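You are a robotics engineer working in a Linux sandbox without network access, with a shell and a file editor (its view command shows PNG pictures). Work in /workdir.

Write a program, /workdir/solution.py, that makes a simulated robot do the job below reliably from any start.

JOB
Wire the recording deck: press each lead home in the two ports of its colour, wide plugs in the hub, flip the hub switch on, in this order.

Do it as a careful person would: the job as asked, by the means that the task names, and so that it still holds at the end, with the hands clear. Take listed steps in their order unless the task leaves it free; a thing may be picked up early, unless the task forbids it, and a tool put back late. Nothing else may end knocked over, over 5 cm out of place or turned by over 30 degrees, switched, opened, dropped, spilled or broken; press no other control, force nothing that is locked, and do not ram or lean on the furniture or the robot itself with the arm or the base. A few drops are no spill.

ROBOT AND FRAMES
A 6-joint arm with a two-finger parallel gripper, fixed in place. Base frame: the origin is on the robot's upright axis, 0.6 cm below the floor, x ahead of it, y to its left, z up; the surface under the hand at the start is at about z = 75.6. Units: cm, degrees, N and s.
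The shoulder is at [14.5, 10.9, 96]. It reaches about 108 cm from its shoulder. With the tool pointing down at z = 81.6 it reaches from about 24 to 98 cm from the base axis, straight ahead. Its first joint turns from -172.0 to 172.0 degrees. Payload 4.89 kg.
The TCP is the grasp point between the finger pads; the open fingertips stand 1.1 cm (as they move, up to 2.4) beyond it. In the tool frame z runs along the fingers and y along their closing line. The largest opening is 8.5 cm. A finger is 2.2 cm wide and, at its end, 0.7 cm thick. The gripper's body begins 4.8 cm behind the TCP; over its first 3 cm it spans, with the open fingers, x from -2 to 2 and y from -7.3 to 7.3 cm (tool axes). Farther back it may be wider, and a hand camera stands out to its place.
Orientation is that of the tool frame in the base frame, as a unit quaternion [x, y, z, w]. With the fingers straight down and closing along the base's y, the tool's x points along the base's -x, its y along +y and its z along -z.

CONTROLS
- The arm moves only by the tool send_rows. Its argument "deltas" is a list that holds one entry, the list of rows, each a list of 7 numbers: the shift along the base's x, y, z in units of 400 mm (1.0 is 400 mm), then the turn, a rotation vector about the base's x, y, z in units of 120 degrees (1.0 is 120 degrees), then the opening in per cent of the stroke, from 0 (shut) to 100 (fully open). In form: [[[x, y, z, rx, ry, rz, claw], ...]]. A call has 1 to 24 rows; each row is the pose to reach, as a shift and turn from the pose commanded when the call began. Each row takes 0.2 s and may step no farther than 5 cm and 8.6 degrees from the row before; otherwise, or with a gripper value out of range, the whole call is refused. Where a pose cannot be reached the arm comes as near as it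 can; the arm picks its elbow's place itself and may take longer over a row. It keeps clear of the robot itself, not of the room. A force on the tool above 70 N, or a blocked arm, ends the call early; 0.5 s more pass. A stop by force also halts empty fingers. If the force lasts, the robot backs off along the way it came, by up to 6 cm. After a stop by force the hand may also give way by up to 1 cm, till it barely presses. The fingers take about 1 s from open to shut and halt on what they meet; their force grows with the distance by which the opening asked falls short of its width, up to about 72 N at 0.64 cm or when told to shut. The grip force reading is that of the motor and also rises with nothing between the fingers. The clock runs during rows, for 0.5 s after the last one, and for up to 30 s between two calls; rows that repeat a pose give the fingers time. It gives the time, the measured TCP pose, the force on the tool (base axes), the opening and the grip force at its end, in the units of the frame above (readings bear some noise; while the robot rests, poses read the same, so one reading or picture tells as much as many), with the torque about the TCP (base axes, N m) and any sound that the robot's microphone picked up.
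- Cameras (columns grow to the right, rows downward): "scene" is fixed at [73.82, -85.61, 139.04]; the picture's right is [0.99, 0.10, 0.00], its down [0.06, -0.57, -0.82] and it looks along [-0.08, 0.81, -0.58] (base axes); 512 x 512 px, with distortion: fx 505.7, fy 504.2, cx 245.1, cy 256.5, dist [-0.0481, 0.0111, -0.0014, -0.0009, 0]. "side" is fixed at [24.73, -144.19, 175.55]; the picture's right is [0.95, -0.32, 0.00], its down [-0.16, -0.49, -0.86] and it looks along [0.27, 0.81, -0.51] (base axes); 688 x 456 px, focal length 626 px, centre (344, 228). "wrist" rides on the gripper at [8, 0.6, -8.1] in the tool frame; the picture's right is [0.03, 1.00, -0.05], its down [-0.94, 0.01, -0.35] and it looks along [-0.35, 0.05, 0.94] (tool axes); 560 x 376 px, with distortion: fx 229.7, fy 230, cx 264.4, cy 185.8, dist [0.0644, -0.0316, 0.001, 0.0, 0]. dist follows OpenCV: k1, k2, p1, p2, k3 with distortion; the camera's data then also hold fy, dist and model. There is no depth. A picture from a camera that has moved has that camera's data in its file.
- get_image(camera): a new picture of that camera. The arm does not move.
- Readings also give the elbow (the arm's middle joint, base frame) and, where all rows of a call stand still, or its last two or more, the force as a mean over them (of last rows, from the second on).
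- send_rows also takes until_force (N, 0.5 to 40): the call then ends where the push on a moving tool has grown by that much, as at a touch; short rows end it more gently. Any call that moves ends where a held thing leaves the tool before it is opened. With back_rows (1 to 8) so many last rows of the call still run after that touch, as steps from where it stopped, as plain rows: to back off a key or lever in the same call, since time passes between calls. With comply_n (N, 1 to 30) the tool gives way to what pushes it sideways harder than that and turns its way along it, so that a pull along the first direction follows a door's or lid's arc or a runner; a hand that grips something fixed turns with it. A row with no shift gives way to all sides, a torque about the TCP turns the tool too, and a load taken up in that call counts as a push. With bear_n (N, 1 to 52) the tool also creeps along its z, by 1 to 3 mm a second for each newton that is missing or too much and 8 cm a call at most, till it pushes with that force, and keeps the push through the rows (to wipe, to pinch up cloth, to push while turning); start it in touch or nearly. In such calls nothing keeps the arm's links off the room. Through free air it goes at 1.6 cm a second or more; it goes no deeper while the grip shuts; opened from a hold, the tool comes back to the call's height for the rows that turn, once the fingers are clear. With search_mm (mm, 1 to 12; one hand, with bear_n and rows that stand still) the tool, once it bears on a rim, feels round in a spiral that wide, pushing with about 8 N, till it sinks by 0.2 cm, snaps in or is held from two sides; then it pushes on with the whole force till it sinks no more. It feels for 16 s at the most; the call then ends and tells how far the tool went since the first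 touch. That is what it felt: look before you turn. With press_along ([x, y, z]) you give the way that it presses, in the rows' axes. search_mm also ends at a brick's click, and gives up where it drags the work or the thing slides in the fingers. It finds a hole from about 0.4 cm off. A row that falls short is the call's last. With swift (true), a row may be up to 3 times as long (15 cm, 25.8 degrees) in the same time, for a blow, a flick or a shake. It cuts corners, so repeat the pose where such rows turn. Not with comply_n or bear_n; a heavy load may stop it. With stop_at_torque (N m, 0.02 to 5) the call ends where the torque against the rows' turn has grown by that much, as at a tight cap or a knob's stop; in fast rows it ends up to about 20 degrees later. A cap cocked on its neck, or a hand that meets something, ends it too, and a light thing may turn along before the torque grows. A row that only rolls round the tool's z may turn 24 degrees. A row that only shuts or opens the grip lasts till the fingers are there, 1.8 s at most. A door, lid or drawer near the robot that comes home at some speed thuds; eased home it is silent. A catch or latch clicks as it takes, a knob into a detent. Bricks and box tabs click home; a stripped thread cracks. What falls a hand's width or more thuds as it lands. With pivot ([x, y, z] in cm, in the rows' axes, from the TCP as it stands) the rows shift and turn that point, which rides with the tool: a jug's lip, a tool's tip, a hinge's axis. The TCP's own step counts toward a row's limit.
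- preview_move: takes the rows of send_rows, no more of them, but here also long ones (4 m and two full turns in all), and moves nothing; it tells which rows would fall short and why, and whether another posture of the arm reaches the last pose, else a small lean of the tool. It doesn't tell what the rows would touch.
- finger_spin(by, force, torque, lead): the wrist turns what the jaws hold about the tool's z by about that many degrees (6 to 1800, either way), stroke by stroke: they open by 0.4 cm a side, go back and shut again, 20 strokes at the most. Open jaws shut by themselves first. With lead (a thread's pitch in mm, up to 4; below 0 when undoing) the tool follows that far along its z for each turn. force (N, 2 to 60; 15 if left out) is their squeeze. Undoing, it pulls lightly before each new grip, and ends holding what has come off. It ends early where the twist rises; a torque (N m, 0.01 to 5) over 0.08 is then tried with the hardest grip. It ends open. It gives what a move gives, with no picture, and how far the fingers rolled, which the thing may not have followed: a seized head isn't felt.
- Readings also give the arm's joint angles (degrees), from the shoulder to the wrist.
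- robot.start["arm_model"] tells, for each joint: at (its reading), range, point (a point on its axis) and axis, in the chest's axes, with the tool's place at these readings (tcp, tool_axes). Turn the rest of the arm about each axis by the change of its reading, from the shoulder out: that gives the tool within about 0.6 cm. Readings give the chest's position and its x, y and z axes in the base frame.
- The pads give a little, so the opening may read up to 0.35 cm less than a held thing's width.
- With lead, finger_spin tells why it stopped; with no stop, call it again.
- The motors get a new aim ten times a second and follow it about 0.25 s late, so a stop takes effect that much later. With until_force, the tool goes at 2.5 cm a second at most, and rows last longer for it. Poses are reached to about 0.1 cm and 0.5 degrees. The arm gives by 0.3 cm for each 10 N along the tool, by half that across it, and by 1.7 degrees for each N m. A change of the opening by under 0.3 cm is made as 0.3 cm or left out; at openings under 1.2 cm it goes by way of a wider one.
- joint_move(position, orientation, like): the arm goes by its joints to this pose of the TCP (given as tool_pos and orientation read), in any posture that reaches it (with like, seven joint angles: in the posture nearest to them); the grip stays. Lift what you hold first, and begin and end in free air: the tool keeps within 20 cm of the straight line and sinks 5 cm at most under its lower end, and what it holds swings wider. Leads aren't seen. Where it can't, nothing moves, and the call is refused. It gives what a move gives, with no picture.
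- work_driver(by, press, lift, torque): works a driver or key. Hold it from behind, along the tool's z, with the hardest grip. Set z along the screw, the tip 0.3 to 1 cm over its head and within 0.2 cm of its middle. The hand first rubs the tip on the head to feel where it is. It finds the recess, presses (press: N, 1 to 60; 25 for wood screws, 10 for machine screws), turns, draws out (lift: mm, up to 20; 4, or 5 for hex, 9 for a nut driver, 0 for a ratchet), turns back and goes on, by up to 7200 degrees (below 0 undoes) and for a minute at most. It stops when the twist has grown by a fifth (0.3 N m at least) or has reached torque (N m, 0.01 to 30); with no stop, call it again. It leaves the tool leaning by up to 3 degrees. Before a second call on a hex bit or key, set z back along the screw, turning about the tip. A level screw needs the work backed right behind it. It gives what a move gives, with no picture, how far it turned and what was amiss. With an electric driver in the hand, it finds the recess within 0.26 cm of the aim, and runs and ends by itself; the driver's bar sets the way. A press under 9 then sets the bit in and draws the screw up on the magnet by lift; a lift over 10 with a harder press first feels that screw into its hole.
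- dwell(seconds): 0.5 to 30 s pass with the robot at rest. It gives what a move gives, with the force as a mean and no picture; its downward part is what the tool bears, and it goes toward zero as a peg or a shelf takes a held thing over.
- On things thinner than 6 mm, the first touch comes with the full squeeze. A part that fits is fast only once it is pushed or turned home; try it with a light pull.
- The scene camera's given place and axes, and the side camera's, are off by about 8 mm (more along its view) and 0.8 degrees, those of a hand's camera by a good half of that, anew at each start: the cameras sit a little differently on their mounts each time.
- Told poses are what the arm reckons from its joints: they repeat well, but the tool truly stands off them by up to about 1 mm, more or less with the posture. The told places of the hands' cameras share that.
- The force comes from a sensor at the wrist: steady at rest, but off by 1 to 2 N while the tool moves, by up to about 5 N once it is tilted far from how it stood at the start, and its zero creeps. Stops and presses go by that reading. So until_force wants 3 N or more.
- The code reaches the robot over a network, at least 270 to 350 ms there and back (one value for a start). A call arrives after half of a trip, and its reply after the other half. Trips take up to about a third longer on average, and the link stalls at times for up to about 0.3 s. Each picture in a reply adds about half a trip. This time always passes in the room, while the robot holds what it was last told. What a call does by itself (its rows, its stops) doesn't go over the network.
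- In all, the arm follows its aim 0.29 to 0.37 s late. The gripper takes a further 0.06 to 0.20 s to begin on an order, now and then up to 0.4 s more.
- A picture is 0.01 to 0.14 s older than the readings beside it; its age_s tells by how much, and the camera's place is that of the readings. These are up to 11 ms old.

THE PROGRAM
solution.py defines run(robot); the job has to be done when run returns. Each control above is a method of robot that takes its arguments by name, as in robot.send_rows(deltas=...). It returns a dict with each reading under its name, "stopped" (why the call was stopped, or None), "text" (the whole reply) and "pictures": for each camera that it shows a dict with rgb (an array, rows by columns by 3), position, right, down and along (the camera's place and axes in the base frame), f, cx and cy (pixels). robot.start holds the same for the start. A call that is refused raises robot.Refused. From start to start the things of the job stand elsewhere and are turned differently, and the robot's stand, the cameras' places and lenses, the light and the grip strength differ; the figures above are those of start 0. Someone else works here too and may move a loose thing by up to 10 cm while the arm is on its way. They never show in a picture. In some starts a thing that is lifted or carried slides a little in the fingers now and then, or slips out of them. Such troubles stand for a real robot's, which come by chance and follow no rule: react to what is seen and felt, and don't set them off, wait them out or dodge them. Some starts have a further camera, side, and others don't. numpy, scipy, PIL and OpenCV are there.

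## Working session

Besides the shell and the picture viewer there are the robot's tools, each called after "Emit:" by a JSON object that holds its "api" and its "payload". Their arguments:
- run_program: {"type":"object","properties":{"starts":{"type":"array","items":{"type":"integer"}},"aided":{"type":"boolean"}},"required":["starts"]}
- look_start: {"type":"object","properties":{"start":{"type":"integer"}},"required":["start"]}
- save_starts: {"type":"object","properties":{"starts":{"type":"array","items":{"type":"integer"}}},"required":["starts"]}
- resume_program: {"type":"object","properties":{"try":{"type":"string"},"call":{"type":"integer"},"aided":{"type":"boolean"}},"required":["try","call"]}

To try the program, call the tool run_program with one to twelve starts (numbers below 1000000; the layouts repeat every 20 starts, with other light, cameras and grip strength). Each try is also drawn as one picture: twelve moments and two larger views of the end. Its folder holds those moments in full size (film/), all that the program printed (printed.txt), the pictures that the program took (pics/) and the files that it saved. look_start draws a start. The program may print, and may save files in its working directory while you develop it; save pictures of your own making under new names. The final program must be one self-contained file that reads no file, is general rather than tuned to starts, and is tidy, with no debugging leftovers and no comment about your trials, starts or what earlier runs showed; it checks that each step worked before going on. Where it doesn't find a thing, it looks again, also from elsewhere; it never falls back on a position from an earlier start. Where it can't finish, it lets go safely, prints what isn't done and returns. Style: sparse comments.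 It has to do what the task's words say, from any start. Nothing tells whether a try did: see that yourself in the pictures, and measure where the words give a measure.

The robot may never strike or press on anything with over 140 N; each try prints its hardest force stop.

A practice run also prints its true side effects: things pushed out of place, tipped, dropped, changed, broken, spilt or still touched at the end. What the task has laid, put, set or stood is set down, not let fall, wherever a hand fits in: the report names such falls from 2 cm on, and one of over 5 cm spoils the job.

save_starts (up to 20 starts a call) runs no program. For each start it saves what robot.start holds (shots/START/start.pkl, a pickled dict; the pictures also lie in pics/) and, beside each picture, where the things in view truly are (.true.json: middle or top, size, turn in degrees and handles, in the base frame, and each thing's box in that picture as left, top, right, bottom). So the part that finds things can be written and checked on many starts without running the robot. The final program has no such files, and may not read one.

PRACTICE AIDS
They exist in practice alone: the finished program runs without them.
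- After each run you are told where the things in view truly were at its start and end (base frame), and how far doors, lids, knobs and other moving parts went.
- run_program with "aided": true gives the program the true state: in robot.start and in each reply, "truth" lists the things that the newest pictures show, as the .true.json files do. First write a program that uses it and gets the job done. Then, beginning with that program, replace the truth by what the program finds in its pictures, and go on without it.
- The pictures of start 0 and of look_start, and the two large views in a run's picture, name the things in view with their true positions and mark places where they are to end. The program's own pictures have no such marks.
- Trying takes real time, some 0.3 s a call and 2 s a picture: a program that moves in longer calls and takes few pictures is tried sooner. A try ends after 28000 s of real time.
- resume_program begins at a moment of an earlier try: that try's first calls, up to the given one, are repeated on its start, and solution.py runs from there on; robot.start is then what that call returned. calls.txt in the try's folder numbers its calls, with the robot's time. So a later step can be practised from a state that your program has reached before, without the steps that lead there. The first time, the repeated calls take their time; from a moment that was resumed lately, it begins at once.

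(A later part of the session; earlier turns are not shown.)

View /workdir/tmp/b.png

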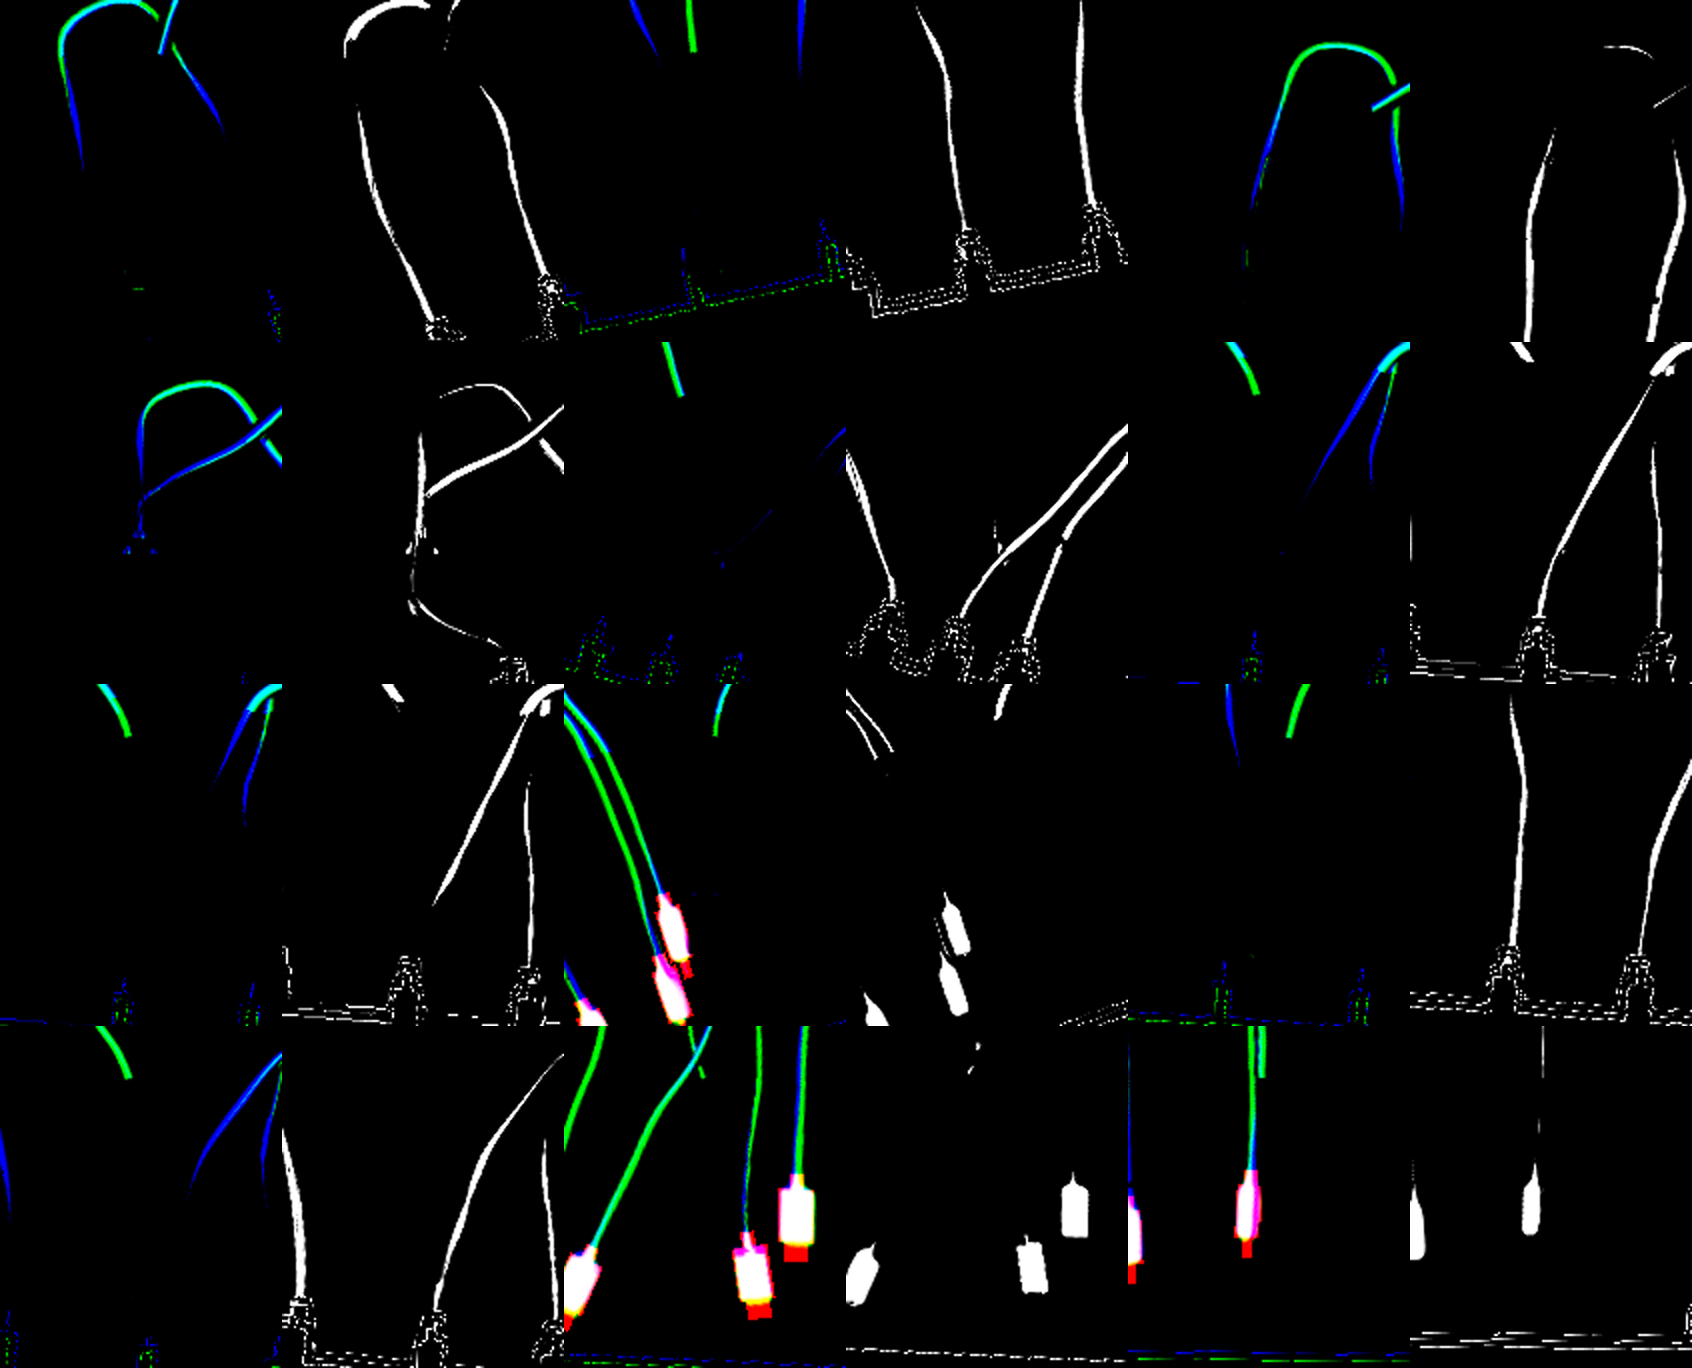

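```bash
cd /workdir && ls && ls src && wc -l src/* && cat build.sh && cat src/g_job.py
```

```text
build.sh
e1.py
e2.py
e3.py
e4.py
e5.py
e6.py
ed.py
hd.py
mkres.py
pf.py
pics
pu.py
rd.sh
rp.py
runs
shots
sm.py
solution.py
src
src_015
src_018
start0
t1.py
t10.py
t11.py
t12.py
t13.py
t14.py
t15.py
t16.py
t2.py
t3.py
t4.py
t5.py
t6.py
t7.py
t8.py
t9.py
tmp
tools.py
tr.py
a_geom.py
b_deck.py
c_arm.py
d_ports.py
dev.py
e_plugs.py
f_grasp.py
f_plan.py
g_job.py
x1.py
x2.py
x3.py
x4.py
x5.py
x6.py
x7.py
x8.py
x9.py
   103 src/a_geom.py
    51 src/b_deck.py
    85 src/c_arm.py
   212 src/d_ports.py
    95 src/dev.py
   336 src/e_plugs.py
   284 src/f_grasp.py
    94 src/f_plan.py
   637 src/g_job.py
    47 src/x1.py
    22 src/x2.py
    34 src/x3.py
    29 src/x4.py
    22 src/x5.py
     6 src/x6.py
    35 src/x7.py
    26 src/x8.py
    44 src/x9.py
  2162 total
#!/bin/sh
# build.sh dev|final
cd /workdir
if [ "$1" = final ]; then cat src/[a-h]_*.py | grep -v '#DEV$' > solution.py; else cat src/[a-h]_*.py src/dev.py > solution.py; fi
python -c "import ast;ast.parse(open('solution.py').read())" && wc -l solution.py


CARRY_Z = 4.4
CARRY_X = -8.0
CLEAR_Z = 6.0
TRAVEL_Z = 10.5
HANGING_Z = 29.0
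TURNING_Y = 19.0
PROBE_FORCE, PRESS_FORCE = 8.0, 26.0
SLEEVE_GAP, CORD_GAP = 0.8, 0.08
WALL_ROLL = 10.0
SLIDER_TOP = 7.0
ROUNDS = 60
# Stations for looking: the camera's place and the tool's lean.
OVERVIEW = [(-17, y, 22, -21) if k % 2 else (-14, y, 21, 0) for k, y in enumerate(np.linspace(-28, 24, 7))]
WIDE_SEARCH = [(-23, y, 24, -21) for y in (24, 8, -9, -26, -38)] + [(-10, y, 22, 0) for y in (-36, -19, -2, 15)]
LAYING_X = -4.5
# For laying a loop down: the share of the way back, and the height of the fingertips.
LAYING_PATH = [(0, HANGING_Z - SHUT_REACH), (0, 22), (0.14, 20.5), (0.37, 18), (0.65, 14), (0.88, 7), (0.96, 4)]
NEAREST_WRIST, HAND_LENGTH = 32.0, 26.6
GLANCES = ((0, 0, 0), (0, -8, -6), (-6, 6, -3), (6, 0, 4))


def mask_fixtures(view, deck):
    """Leaves in the view's free area only what may show loose leads."""
    mask = np.zeros(view.clear.shape, np.uint8)
    solids = [lattice((0.05, 7), (y, y + 4), (0, 7)).reshape(-1, 3) for y in range(-32, 32, 4)]
    solids += [seat(port)(part) for port in deck.seated for part in plug_parts(port.kind, 0.15)[:2]]
    for corners in solids:
        if ((corners - view.pose.p) @ view.pose.R[:, 2]).min() > 1:
            paint(view, corners, mask)
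    view.free = view.clear * (1 - mask)
    return view


def best_fit(plug, views, spread, changes):
    """The best of several fits that begin at these changes of the plug's pose."""
    fits = [fit_plug(plug._replace(pose=plug.pose * change), views, plug.pose, spread) for change in changes]
    fits = [fit._replace(score=fit.score * coverage(fit, views, body_points(fit.kind)) ** 0.5) for fit in fits]
    return max(fits, key=lambda fit: fit.score - 0.15 * np.linalg.norm(fit.pose.p - plug.pose.p))


class Hand:
    """The moves that the job is made of."""

    def __init__(self, arm, deck):
        self.arm, self.deck = arm, deck

    def route(self, goal, **options):
        """Goes to the goal, by way of the deck's middle where the hand would sweep the wall."""
        here = self.arm.pose
        turn = heading(goal) - heading(here)
        if abs(turn) < 150 and all(self.deck.fits(pose, 2, WALL_Y + 0.5) for pose in between(here, goal, 2, 8)):
            return self.arm.move(goal, **options)
        first, last = (pose.shifted(y=min(TURNING_Y - pose.p[1], 0)) for pose in (here, goal))
        halfway = Pose((first.p + last.p) / 2, attitude(heading(here) + turn / 2))
        return self.arm.move(first, halfway, last, goal, **options)

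    def rise(self):
        """Takes the empty hand up, opening on the way; if a cord holds it back, it goes down and opens wider."""
        arm, here = self.arm, self.arm.pose
        if not self.deck.fits(here, arm.gap, WALL_Y - 0.5):
            here = Pose(here.p, rot("x", WALL_ROLL / 2) @ here.R)
        for gap in (None, 3, 6) if here.p[2] < TRAVEL_Z - 1 else ():
            if gap:
                arm.move(here.shifted(z=0.5), step=0.5, rest=4, gap=gap, until_force=6)
            clear = here.shifted(z=max(CLEAR_Z - here.p[2], 0))
            if not (arm.move(clear, step=1, rest=0, until_force=8)
                    or arm.move(here.shifted(z=TRAVEL_Z - here.p[2]), step=1, rest=0, until_force=8,
                                gap=max(arm.gap, 4.5 * self.deck.fits(clear, 4.5, WALL_Y + 0.5)))):
                break
            note('   rise stopped', self.arm.force, extra(self.arm.reply)) #DEV

    def look_from(self, stations):
        self.rise()
        if abs(stations[0][1] - self.arm.pose.p[1]) > abs(stations[-1][1] - self.arm.pose.p[1]):
            stations = stations[::-1]
        views = []
        for *place, lean in stations:
            self.route(Pose(place, attitude(0, lean)) * Pose(-self.arm.mount.p), step=4.9, rest=2, gap=STROKE)
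            views.append(self.arm.look())
        return views

    def descend(self, tool, gap, leeway, landing=None):
        """Brings the open fingers down round something; False if they land too high."""
        arm = self.arm
        if landing:
            if not self.descend(landing, CORD_GAP, 0.3):
                return False
            stopped = arm.move(tool.shifted(z=landing.p[2] - tool.p[2]), step=0.3, until_force=6)
            arm.move(gap=gap, rest=4)
        else:
            self.route(tool.shifted(z=5.5), gap=gap, rest=0 if arm.gap < gap + 3.5 else 3)
            stopped = arm.move(tool.shifted(z=1.2), step=0.5, rest=0, until_force=6)
        if not stopped:
            arm.move(tool, step=0.25, until_force=5)
        note('   landed', arm.pose.p - tool.p, extra(arm.reply)) #DEV
        return arm.pose.p[2] - tool.p[2] < leeway

    def shut(self, gap):
        """Shuts the fingers, gently if a gap is asked; True if they hold something."""
        self.arm.move(gap=gap, rest=3)
        note('   shut', self.arm.reply['opening'], self.arm.reply['gripper_force'], extra(self.arm.reply)) #DEV
        if self.holding:
            return True
        self.release()
        return False

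    @property
    def holding(self):
        return self.arm.reply["opening"] > self.arm.gap + 0.06 and self.arm.gap <= CORD_GAP

    def carry(self, goal):
        """Takes what is held to the goal, low over the deck; False if it snags or slips out."""
        here = self.arm.pose
        lifted = here.shifted(x=min(CARRY_X + 2 - here.p[0], 0), z=max(goal.p[2] - here.p[2], 0))
        stopped = (self.arm.move(lifted, step=0.5, rest=0, until_force=9)
                   or self.route(goal, step=2, rest=2, until_force=9))
        note('   carried', self.arm.force, self.arm.reply['opening'], extra(self.arm.reply)) #DEV
        return not stopped

    def release(self):
        self.arm.move(gap=max(self.arm.reply["opening"] + 0.7, 1.3), rest=3)

    def lower(self, height):
        """Sets what is held down on the deck right below and lets go."""
        here = self.arm.pose
        self.arm.move(here.shifted(z=height - here.p[2]), step=0.4, until_force=5)
        self.release()

    def let_go(self):
        if self.holding:
            self.lower(SHUT_REACH + 0.2)
        self.rise()

    def lay_loop(self, lead, place, goal):
        """Lifts a lead by the bend held at this place and lays it at the goal, plugs first.

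        A crossed lead is turned round; its bend is then let go tilted, so that the cord isn't wrung."""
        arm, gripped = self.arm, self.arm.pose
        top = gripped.shifted(*(lead.ends.mean(0) - place.p)[:2] / 2, HANGING_Z - gripped.p[2])
        top.p[1] = min(top.p[1], max(gripped.p[1], TURNING_Y))
        if arm.move(top, step=2, rest=0, until_force=7) and np.linalg.norm(arm.force) > 3:
            note('   snagged', arm.pose.p, arm.force, extra(arm.reply)) #DEV
            arm.move(gripped.shifted(z=2), step=1)
            self.lower(gripped.p[2] + 0.2)
            return
        turned = self.deck.crossed(lead, place)
        note('   up', arm.reply['opening'], arm.force, 'flip', turned, extra(arm.reply)) #DEV
        hold = hand_at((0, 0), 0, heading(place.inv() * gripped) + 180 * turned, 0)
        while goal[1] > 0 and not self.deck.fits(Pose(goal) * hold, PINCH_GAP):
            goal = goal - (0, 0.5, 0)
        room = (np.linalg.norm(arm.frame(goal)[:2]) - NEAREST_WRIST) / HAND_LENGTH
        tilt = rot("y", -turned * np.degrees(np.arcsin(np.clip(room, 0, 0.85))))
        path = [Pose((LAYING_X + share * (goal[0] - LAYING_X), goal[1], z), tilt) * hold for share, z in LAYING_PATH]
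        arm.move(top, step=1.5, rest=0)
        self.route(Pose(path[0].p - (4, 0, 0), hold.R), step=2.2, rest=0)
        arm.move(path[0], step=0.8, turn=5, rest=4)
        arm.move(*path[1:], step=1.3, rest=0)
        note('   laid', arm.pose.p - path[-1].p, arm.reply['opening'], arm.reply['joint angles'][3], extra(arm.reply)) #DEV
        if turned:
            self.release()
            arm.move(arm.pose * Pose((0, 0, -4)), Pose(goal + (0, 0, TRAVEL_Z + 2), hold.R), step=1, rest=0)
        else:
            arm.move(Pose(goal + (0, 0, 1.2)) * hold, step=1.3, rest=0)
            self.lower(SHUT_REACH + 0.2)

    def push(self, home, tip):
        """Feels the tip in, then pushes once briskly and further by steps; True if the plug has entered.

        It stops where the light deck gives way instead of the port."""
        arm, onset, last = self.arm, None, np.inf
        depth = max(arm.pose.p[0] - home.p[0] + 0.1, 0.15 - tip)
        for _ in range(14):
            stopped = arm.move(home.shifted(x=depth), step=0.2, rest=2)
            reached, force = arm.pose.p[0] - home.p[0], -arm.force[0]
            note(f'      {depth:.2f}', arm.pose.p - home.p, arm.force, arm.reply['opening'], extra(arm.reply)) #DEV
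            if arm.heard("snap") or force > PRESS_FORCE or reached > 0.7:
                break
            if stopped or (force > PROBE_FORCE and reached < 0.22 - tip):
                return False
            if onset is None and force > 4 and reached > -0.58:
                onset = max(reached - force / 30, -0.72)
                depth = onset + 0.8
                arm.move(home.shifted(x=onset, z=-0.25), step=0.2, rest=2)
                arm.send([home.shifted(x=x, z=-0.25) for x in (onset + 1.4, depth, depth)])
                note(f'      jab {onset:.2f}', arm.pose.p - home.p, arm.force, extra(arm.reply)) #DEV
                if arm.heard("snap"):
                    break
            elif onset is not None and force > 3:
                if reached > onset + 0.7 and force < last + 3:
                    break
                last = force
            depth += np.clip(0.25 - reached, 0.25, 0.35)
        return True

    def press(self, port, hold, search):
        """Brings the held plug before its port and pushes it in; True if it has entered."""
        arm, roll = self.arm, 0
        if not self.deck.admits(port, hold, 0.4):
            return False
        for _ in range(3):
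            home = seat(port) * Pose(R=rot("x", roll)) * hold.inv()
            before = home.shifted(x=-port.kind.tip - 0.4)
            above = before.shifted(x=-0.3, z=max(arm.pose.p[2] - before.p[2], 0))
            if not arm.move(above, before, step=0.5, until_force=5):
                break
            note('   blocked', arm.pose.p - before.p, arm.force, extra(arm.reply)) #DEV
            roll = by_wall(port) * min(roll + 2 + 8 * abs(before.p[1] - arm.pose.p[1]), 7)
        else:
            return False
        if search:
            arm.move(rest=3, bear_n=9, search_mm=6, press_along=arm.frame.R[:, 0].tolist())
            arm.aim = arm.measured()
            note('   search', arm.pose.p - home.p, arm.force, arm.reply['opening'], extra(arm.reply, 100)) #DEV
            if arm.heard("snap"):
                return True
            home = home.shifted(0, *(arm.pose.p - home.p)[1:])
        return self.push(home, port.kind.tip)

    def lever(self, port, middle):
        """Presses home a plug that lies between the open fingers, its middle at this x; True if it snaps in.

        The fingers tip forward against its shoulders while their ends pin the light deck down."""
        arm, latched = self.arm, self.arm.latched
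        edge, roll = Pose((-PAD_HALF, 0, SHUT_REACH)), WALL_ROLL * by_wall(port)

        def stance(x, z, lean=0.0):
            return Pose((x, port.y + (PORT_Z - z) * np.radians(roll), z), attitude(0, lean, roll)) * edge.inv()

        x = middle - BODY_HALF - 0.7
        arm.move(stance(x, PORT_Z - 0.2), step=0.4, until_force=7)
        tell(self, port, 'back') #DEV
        arm.move(stance(x, -0.3), step=0.25, until_force=4, gap=2.4 if abs(port.y) < HUB_HALF else 3)
        tell(self, port, 'down') #DEV
        arm.move(stance(x, (arm.pose * edge).p[2] + 0.15), gap=SLEEVE_GAP, rest=4)
        arm.move(stance(x, -0.4), step=0.1, until_force=4)
        z = (arm.pose * edge).p[2] + 0.1
        for bearing in (1.5, 2.2, 2.2) if z < 0.75 else ():
            if not arm.move(stance(x, z), stance(x + 1.5, z), step=0.1, until_force=6) or arm.latched > latched:
                break
            x = (arm.pose * edge).p[0]
            tell(self, port, 'touch') #DEV
            for lean in range(0, -19, -3):
                if lean < -10 and not self.deck.fits(stance(x, 0, lean), SLEEVE_GAP, np.inf):
                    break
                arm.move(stance(x, z, lean).shifted(z=-bearing), step=0.3, turn=1.5, rest=2)
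                note(f'      lever {lean}', (arm.pose * edge).p - (0, port.y, 0), arm.force, leverage(arm), extra(arm.reply)) #DEV
                if arm.latched > latched or arm.force[0] < -PRESS_FORCE:
                    break
            if arm.latched > latched:
                arm.move(stance(x - 0.1, z + 0.2), step=0.4, turn=4, rest=0)
                break
            # A plug that droops jams: its shoulders are stroked upward before the next go.
            arm.move(stance(x - 0.1, z), step=0.4, turn=4)
            arm.move(stance(x + 1, z), step=0.1, until_force=6)
            x = (arm.pose * edge).p[0] - 0.4
            arm.move(stance(x + 0.5, z), stance(x + 0.5, z + 0.5), stance(x, z + 0.5), step=0.1)
            tell(self, port, 'lifted') #DEV
        return arm.latched > latched

    def secure(self, port, middle):
        """Levers a plug home, or else pulls lightly on it and lays it down if it comes; True if it is fast."""
        arm = self.arm
        if not self.lever(port, middle):
            behind = arm.pose.shifted(z=SHUT_REACH + 1.1 - arm.pose.p[2])
            arm.move(behind, step=0.3)
            if not self.shut(CORD_GAP):
                return False
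            if not (arm.move(behind.shifted(x=-1.5), step=0.1, until_force=4) and self.holding) or arm.heard("pop"):
                self.carry(Pose((behind.p[0] - 6, min(port.y, 25), behind.p[2]), attitude()))
                self.lower(SHUT_REACH + 0.2)
                return False
            note('   holds') #DEV
        self.release()
< truncated lines 361-424 >
...argmax(np.linalg.norm(ways, axis=1) + 0.1 * abs(spots[:, 1]) - 50 * crowd)
        tool = hand_at(spots[best, :2], 0, 0, 0)
        note('  -> draw back', spots[best], ways[best]) #DEV
        if self.descend(tool, CORD_GAP, 0.2):
            way = ways[best] * (1 + 0.6 / np.linalg.norm(ways[best]))
            arm.move(tool.shifted(z=-2.2), tool.shifted(*way, -2.2), step=0.3)
            note('   drawn', arm.pose.p - tool.p, arm.force, extra(arm.reply)) #DEV
            arm.move(arm.pose.shifted(z=1), step=0.5)

    def read_leads(self, views):
        """Finds the leads that aren't wired yet; True if all of them are in sight."""
        self.views = [mask_fixtures(view, self.deck) for view in views]
        self.tops = top_maps(self.views)
        self.plugs = find_plugs(self.views, self.tops, self.deck.vacant)
        colours = sorted({port.colour for port in self.deck.vacant})
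        self.leads = [lead for c in colours if (lead := find_lead(c, self.tops[c], self.plugs))]
        return len(self.leads) == len(colours)

    def grasp_for(self, plug, port, close=(), seen_as=None):
        others = [other for other in self.plugs if other is not plug]
        return plan_grasp(seen_as or plug, port, others, [*close, *self.views], self.deck, self.tried)

    def options(self, lead):
        """The lead's loose plugs, each with a cost, its port and its grasp, the best first."""
        ports = sorted((port for port in self.deck.vacant if port.colour == lead.colour), key=lambda p: p.y)
        options, crossing = [], 0.9 if self.deck.crossed(lead) else 4
        for plug in sorted(lead.plugs, key=lambda plug: plug.pose.p[1]):
            port = next(port for port in ports if port.kind == plug.kind)
            ports.remove(port)
            grasp = self.grasp_for(plug, port)
            cost = grasp.cost + 0.01 * abs(plug.pose.p[1] - port.y) + 0.5 * self.setbacks[port]
            if not grasp.firm:
                cost += 0.5 * free_spots(plug.colour, plug.pose.p, self.leads, self.tops, self.deck)[1][0]
            for mate in (other for other in lead.plugs if other is not plug):
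                before, after = plug.pose.p[1] - mate.pose.p[1], port.y - mate.pose.p[1]
                cost += grasp.firm * (3 * ramp(abs(after), 3.5, 1.5) + (before * after < 0) * crossing
                                      + 0.08 * max(abs(after) - 18, 0))
            note(f'   {plug.kind.name}', plug.pose.p, f'{plug.pose.yaw:.0f} score {plug.score:.2f} grasp {grasp.cost:.1f} cost {cost:.1f}') #DEV
            if grasp.cost < 6:
                options.append((cost, plug, port, grasp))
        return sorted(options, key=lambda option: option[0])

    def pick(self, plug, port, grasp):
        """Looks again from close by and grips the plug; returns it with the grasp used, or None."""
        arm = self.arm
        self.route(grasp.tool.shifted(z=TRAVEL_Z - grasp.tool.p[2]), gap=4.5, rest=0)
        arm.move(grasp.tool.shifted(z=5.5), step=2, rest=2)
        close = mask_fixtures(read_colours(arm.look()), self.deck)
        again = best_fit(plug, [close], (0.4, 0.4, 0.03, 1, 1, 12), [Pose()])
        note('   close', (plug.pose.inv() * again.pose).p, round(again.pose.yaw - plug.pose.yaw), round(again.score, 2)) #DEV
        if again.score < 0.2:
            return None
        grasp = self.grasp_for(plug, port, [close], again)
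        if not grasp.tool:
            return None
        show_grasp(self, again, grasp, close) #DEV
        leeway, gap = (0.45, 0) if grasp.on_body else (0.25, CORD_GAP)
        if self.descend(grasp.tool, grasp.gap + 0.05, leeway, grasp.landing) and self.shut(gap):
            return again, grasp
        return None

    def lay_aside(self, plug, gripped):
        """Lays the plug down in a free place, pointing at the ports as far as the wrist allows."""
        hold = plug.pose.inv() * gripped
        level = plug.pose.p[2] - on_ground(plug.pose.p)[2]
        spots = free_spots(plug.colour, plug.pose.p, self.leads, self.tops, self.deck)[0]
        for spot, share in product(spots, (1, 0.7, 0.4, 0)):
            turn = -share * plug.pose.yaw
            tool = Pose((*spot[:2], level), rot("z", turn) @ plug.pose.R) * hold
            if abs(heading(gripped) + turn) < 175 and self.deck.fits(tool, 2.4):
                note('   aside', spot[:2], share) #DEV
                self.carry(tool.shifted(z=CARRY_Z - 1))
                break
        self.lower(gripped.p[2] + 0.05)

    def held(self, plug, hold):
        """The plug's pose in the tool frame, corrected if a new picture shows that it has slid."""
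        view = read_colours(self.arm.look())
        plug = plug._replace(pose=self.arm.pose * hold)
        changes = [Pose((x, 0, 0), rot("y", pitch)) for x in (0, -0.6, 0.6) for pitch in (0, -15, 15)]
        kept = best_fit(plug, [view], (0.08, 0.05, 0.03, 1, 1.5, 2), [Pose()])
        slid = best_fit(plug, [view], (0.3, 0.05, 0.06, 1, 5, 2), changes)
        fit = slid if slid.score > max(kept.score + 0.05, 0.4) else kept
        show_held(self, kept, hold, slid, view) #DEV
        return centred(fit.pose, self.arm.pose)

    def wire(self, plug, port, grasp):
        """One go at a plug: it ends in its port or on the deck. True if that was the plan."""
        arm = self.arm
        picked = self.pick(plug, port, grasp)
        if not picked:
            return False
        (plug, grasp), gripped = picked, arm.pose
        askew = abs(arm.reply["opening"] - 2 * plug.kind.half_width) > min(0.06 + 0.015 * self.setbacks[port], 0.15)
        if grasp.landing:
            arm.move(gripped.shifted(*-2.2 * direction(plug.pose.yaw), 0.3), step=0.4, rest=0, until_force=6)
        if askew or not grasp.firm:
            self.lay_aside(plug, gripped)
            return not grasp.firm
        hold = centred(plug.pose, gripped)
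        waiting = Pose((CARRY_X, min(port.y, 25), CARRY_Z)) * hold.inv()
        if not self.carry(waiting) or arm.reply["opening"] < 0.8:
            self.lower(gripped.p[2])
            return False
        latched = arm.latched
        for search in (False, True):
            hold = self.held(plug, hold)
            if self.press(port, hold, search) or arm.move(arm.pose.shifted(x=-2.5), step=0.4, until_force=11):
                arm.move(arm.pose)
                self.release()
                if arm.latched > latched or self.secure(port, (arm.pose * hold).p[0]):
                    self.deck.seated.add(port)
                    self.proven = {port}
                return port in self.deck.seated
            arm.move(waiting, step=1, rest=2)
        self.lay_aside(plug, gripped)
        return False

    def pinch(self, lead, wish):
        """Grips the cord near where the wish costs least; returns that place, or None."""
        x, y, _ = lead.cord[wish(lead.cord).argmin()]
        close = read_colours(self.look_from([(min(x, -11), min(y, 24), 19, -18)])[0])
        cost, place, tool, gap = plan_pinch(lead, wish, close, self.deck, self.tried)
        note(f'   pinch {cost:.1f}', np.array([x, y]), *((place.p, round(place.yaw), round(heading(tool))) if tool else ())) #DEV
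        if cost > 4:
            return None
        show_pinch(tool, close, gap) #DEV
        self.tried.append(tool)
        return place if self.descend(tool, gap, 0.5) and self.shut(CORD_GAP) else None

    def relocate(self, lead, middle, leeway):
        """Moves a whole lead, by the bend of its loop, to about this y."""
        reach = distance_to(lead.ends, lead.cord)
        bend = reach[reach < LOOP_LENGTH + 3].max()
        goal = loop_place(lead.colour, middle, leeway, self.tops)
        note(f'  -> move {lead.colour}', goal[:2]) #DEV
        self.shifts[lead.colour] += 1
        self.fumbles[lead.colour] = 0
        place = self.pinch(lead, lambda points: 0.6 * abs(distance_to(lead.ends, points) - bend))
        if place:
            self.lay_loop(lead, place, goal)
        return bool(place)

    def tug(self, lead):
        """Draws an end that can't be made out or reached into the open, by its cord."""
        note(f'  -> tug {lead.colour}') #DEV
        place = self.pinch(lead, lambda points: 0.2 * abs(distance_to(lead.ends, points) - 5))
        if place:
            gripped = self.arm.pose
            end = lead.ends[distance_to(place.p[None], lead.ends).argmin()]
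            for spot in free_spots(lead.colour, end, self.leads, self.tops, self.deck)[0]:
                tool = gripped.shifted(*(spot - end)[:2])
                if self.deck.fits(tool, PINCH_GAP):
                    self.carry(tool.shifted(z=CARRY_Z))
                    break
            self.lower(gripped.p[2] + 0.05)
        return bool(place)

    def advance(self, lead, piled):
        """Does the next step toward wiring this lead; True if it went as planned."""
        options, span = self.options(lead), self.deck.span(lead.colour)
        if not self.deck.begun(lead.colour) and self.shifts[lead.colour] < 4 + self.setbacks[lead.colour] / 2:
            easy = sum(grasp.cost < 1 for *_, grasp in options) == 2
            awkward = self.deck.crossed(lead) or self.fumbles[lead.colour] > 1
            if remote(lead.lane, span) > 0.75 or awkward or (piled and not easy and self.deck.open(span)):
                near_end = span[abs(span - lead.lane.mean()).argmin()]
                return self.relocate(lead, span.mean() if self.deck.open(span) else near_end, 8)
        if not options:
            return self.tug(lead)
        _, plug, port, grasp = options[0]
        note(f'  -> {plug.kind.name} {plug.colour} to {port.y:.1f}') #DEV
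        if self.wire(plug, port, grasp):
            return True
        self.setbacks[port] += 1
        self.fumbles[port.colour] += 1
        self.tried.append(grasp.tool)
        return False

    def step(self):
        leads = self.leads
        levels = np.array([self.levels[lead.colour] for lead in leads])
        efforts = np.array([1 + 0.5 * self.shifts[lead.colour] + (lead.cord[:, 1].max() > 28) for lead in leads])
        lead, berth = plan_work(leads, levels, efforts, self.deck)
        if berth is None:
            done = self.advance(lead, any(touch(lead, other) > 0.5 for other in leads if other is not lead))
        else:
            done = self.relocate(lead, berth, 2.5)
        if done:
            self.levels[lead.colour] = max(self.levels.values(), default=0) + 1
        else:
            note('   FAILED') #DEV
            self.setbacks[lead.colour] += 1

    def wire_all(self):
        for _ in range(ROUNDS):
            views = self.overview()
            note(f'round {_} call {ncalls()} t {self.arm.reply["time"]:.0f} seated {len(self.deck.seated)} latched {self.arm.latched} slid {self.deck.slid:.1f}') #DEV
            keep_state(self) #DEV
            if not self.check_seats(views):
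                continue
            in_sight = self.read_leads(views)
            show_round(self, views, self.plugs) #DEV
            if self.deck.slid > 2.5 + 0.15 * self.shifts["deck"]:
                self.shifts["deck"] += 1
                self.draw_back()
                continue
            if not self.deck.vacant:
                return True
            if _ >= DEV_ROUNDS: return False #DEV
            if not in_sight:
                self.read_leads(views + [read_colours(view) for view in self.look_from(WIDE_SEARCH)])
            if not self.leads:
                break
            self.step()
        return False

    def find_slider(self):
        """The middle of the red slider on top of the hub, or None."""
        cells = lattice(np.arange(1, 6.5, CELL), np.arange(-HUB_HALF, HUB_HALF, CELL), SLIDER_TOP - 0.2)
        views = []
        for stations in ([(-2, y, 23, -10) for y in (0, -12)], [(-6, y, 26, 0) for y in (-6, 6)]):
            views += [read_colours(view) for view in self.look_from(stations)]
            blobs, count = ndimage.label(hull(views, cells, lambda v: v.member["red"]) > 0.5)
            sizes = np.bincount(blobs.ravel())[1:]
            if count and sizes.max() > 50:
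                note('  slider', cells[blobs == sizes.argmax() + 1].mean(0), sizes) #DEV
                return cells[blobs == sizes.argmax() + 1].mean(0)
        return None

    def switch_on(self):
        arm = self.arm
        first = slider = self.find_slider()
        for force in (12, 25, 40):
            if slider is None:
                break
            beside = Pose((slider[0], slider[1] + 2.2, SLIDER_TOP - 1.2 + SHUT_REACH), attitude())
            arm.move(beside.shifted(z=4), gap=0, rest=5)
            arm.move(beside, step=0.5, until_force=5)
            arm.move(beside.shifted(y=first[1] - slider[1] - 5.5), step=0.2, until_force=force)
            note('  pushed', arm.pose.p - beside.p, arm.force, extra(arm.reply)) #DEV
            arm.move(arm.pose.shifted(y=0.6))
            slider = self.find_slider()
            if slider is not None and first[1] - slider[1] > 2:
                return True
        return False


def read_ports(arm):
    """Surveys the deck from close by; its ports, or None unless all twelve are made out."""
    places, views = survey(arm)
    if len(places) != PORT_COUNT:
        return None
    middle = Pose((0, places[3:9, 1].mean(), 0))
    arm.frame = arm.frame * middle
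    views = [read_colours(arm.place(view)) for view in views]
    ports = []
    for place in middle.inv()(places):
        colour = label_colour(views, place)
        ports.append(Port(colour, LEADS[colour][int(abs(place[1]) > HUB_HALF)], place[1]))
    return ports if len({(port.colour, abs(port.y) > HUB_HALF) for port in ports}) == PORT_COUNT else None


def sight_deck(arm, glance):
    """A rough frame for the deck, as seen from high above."""
    arm.move(arm.frame.inv() * arm.home * Pose(glance), rest=2, gap=STROKE)
    return find_deck([arm.picture("scene"), arm.picture("wrist")])


def locate(arm):
    """Sets the arm's frame on the deck and returns the deck, looking from elsewhere if need be."""
    for glance in GLANCES:
        arm.frame, arm.mount_fix = sight_deck(arm, glance), Pose()
        if ports := read_ports(arm):
            return Deck(arm.frame, ports)
    return None


def run(robot):
    arm = Arm(robot)
    deck = locate(arm)
    if not deck:
        print("Not done: the ports could not be made out; no lead is wired and the hub is off.")
        return
    job, switched = Job(arm, deck), False
    register(job) #DEV
    try:
        switched = job.wire_all() and job.switch_on()
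        if switched and arm.latched < PORT_COUNT:
            job.wire_all()
    except (LookupError, robot.Refused) as trouble:
        print("Stopped:", trouble)
        note(_tb.format_exc()) #DEV
    job.let_go()
    for port in deck.vacant:
        print(f"Not done: a {port.kind.name} {port.colour} plug is not in its port.")
    if arm.latched < len(deck.seated):
        print("Not done: a plug has not snapped home.")
    if not switched:
        print("Not done: the hub is not switched on.")
```

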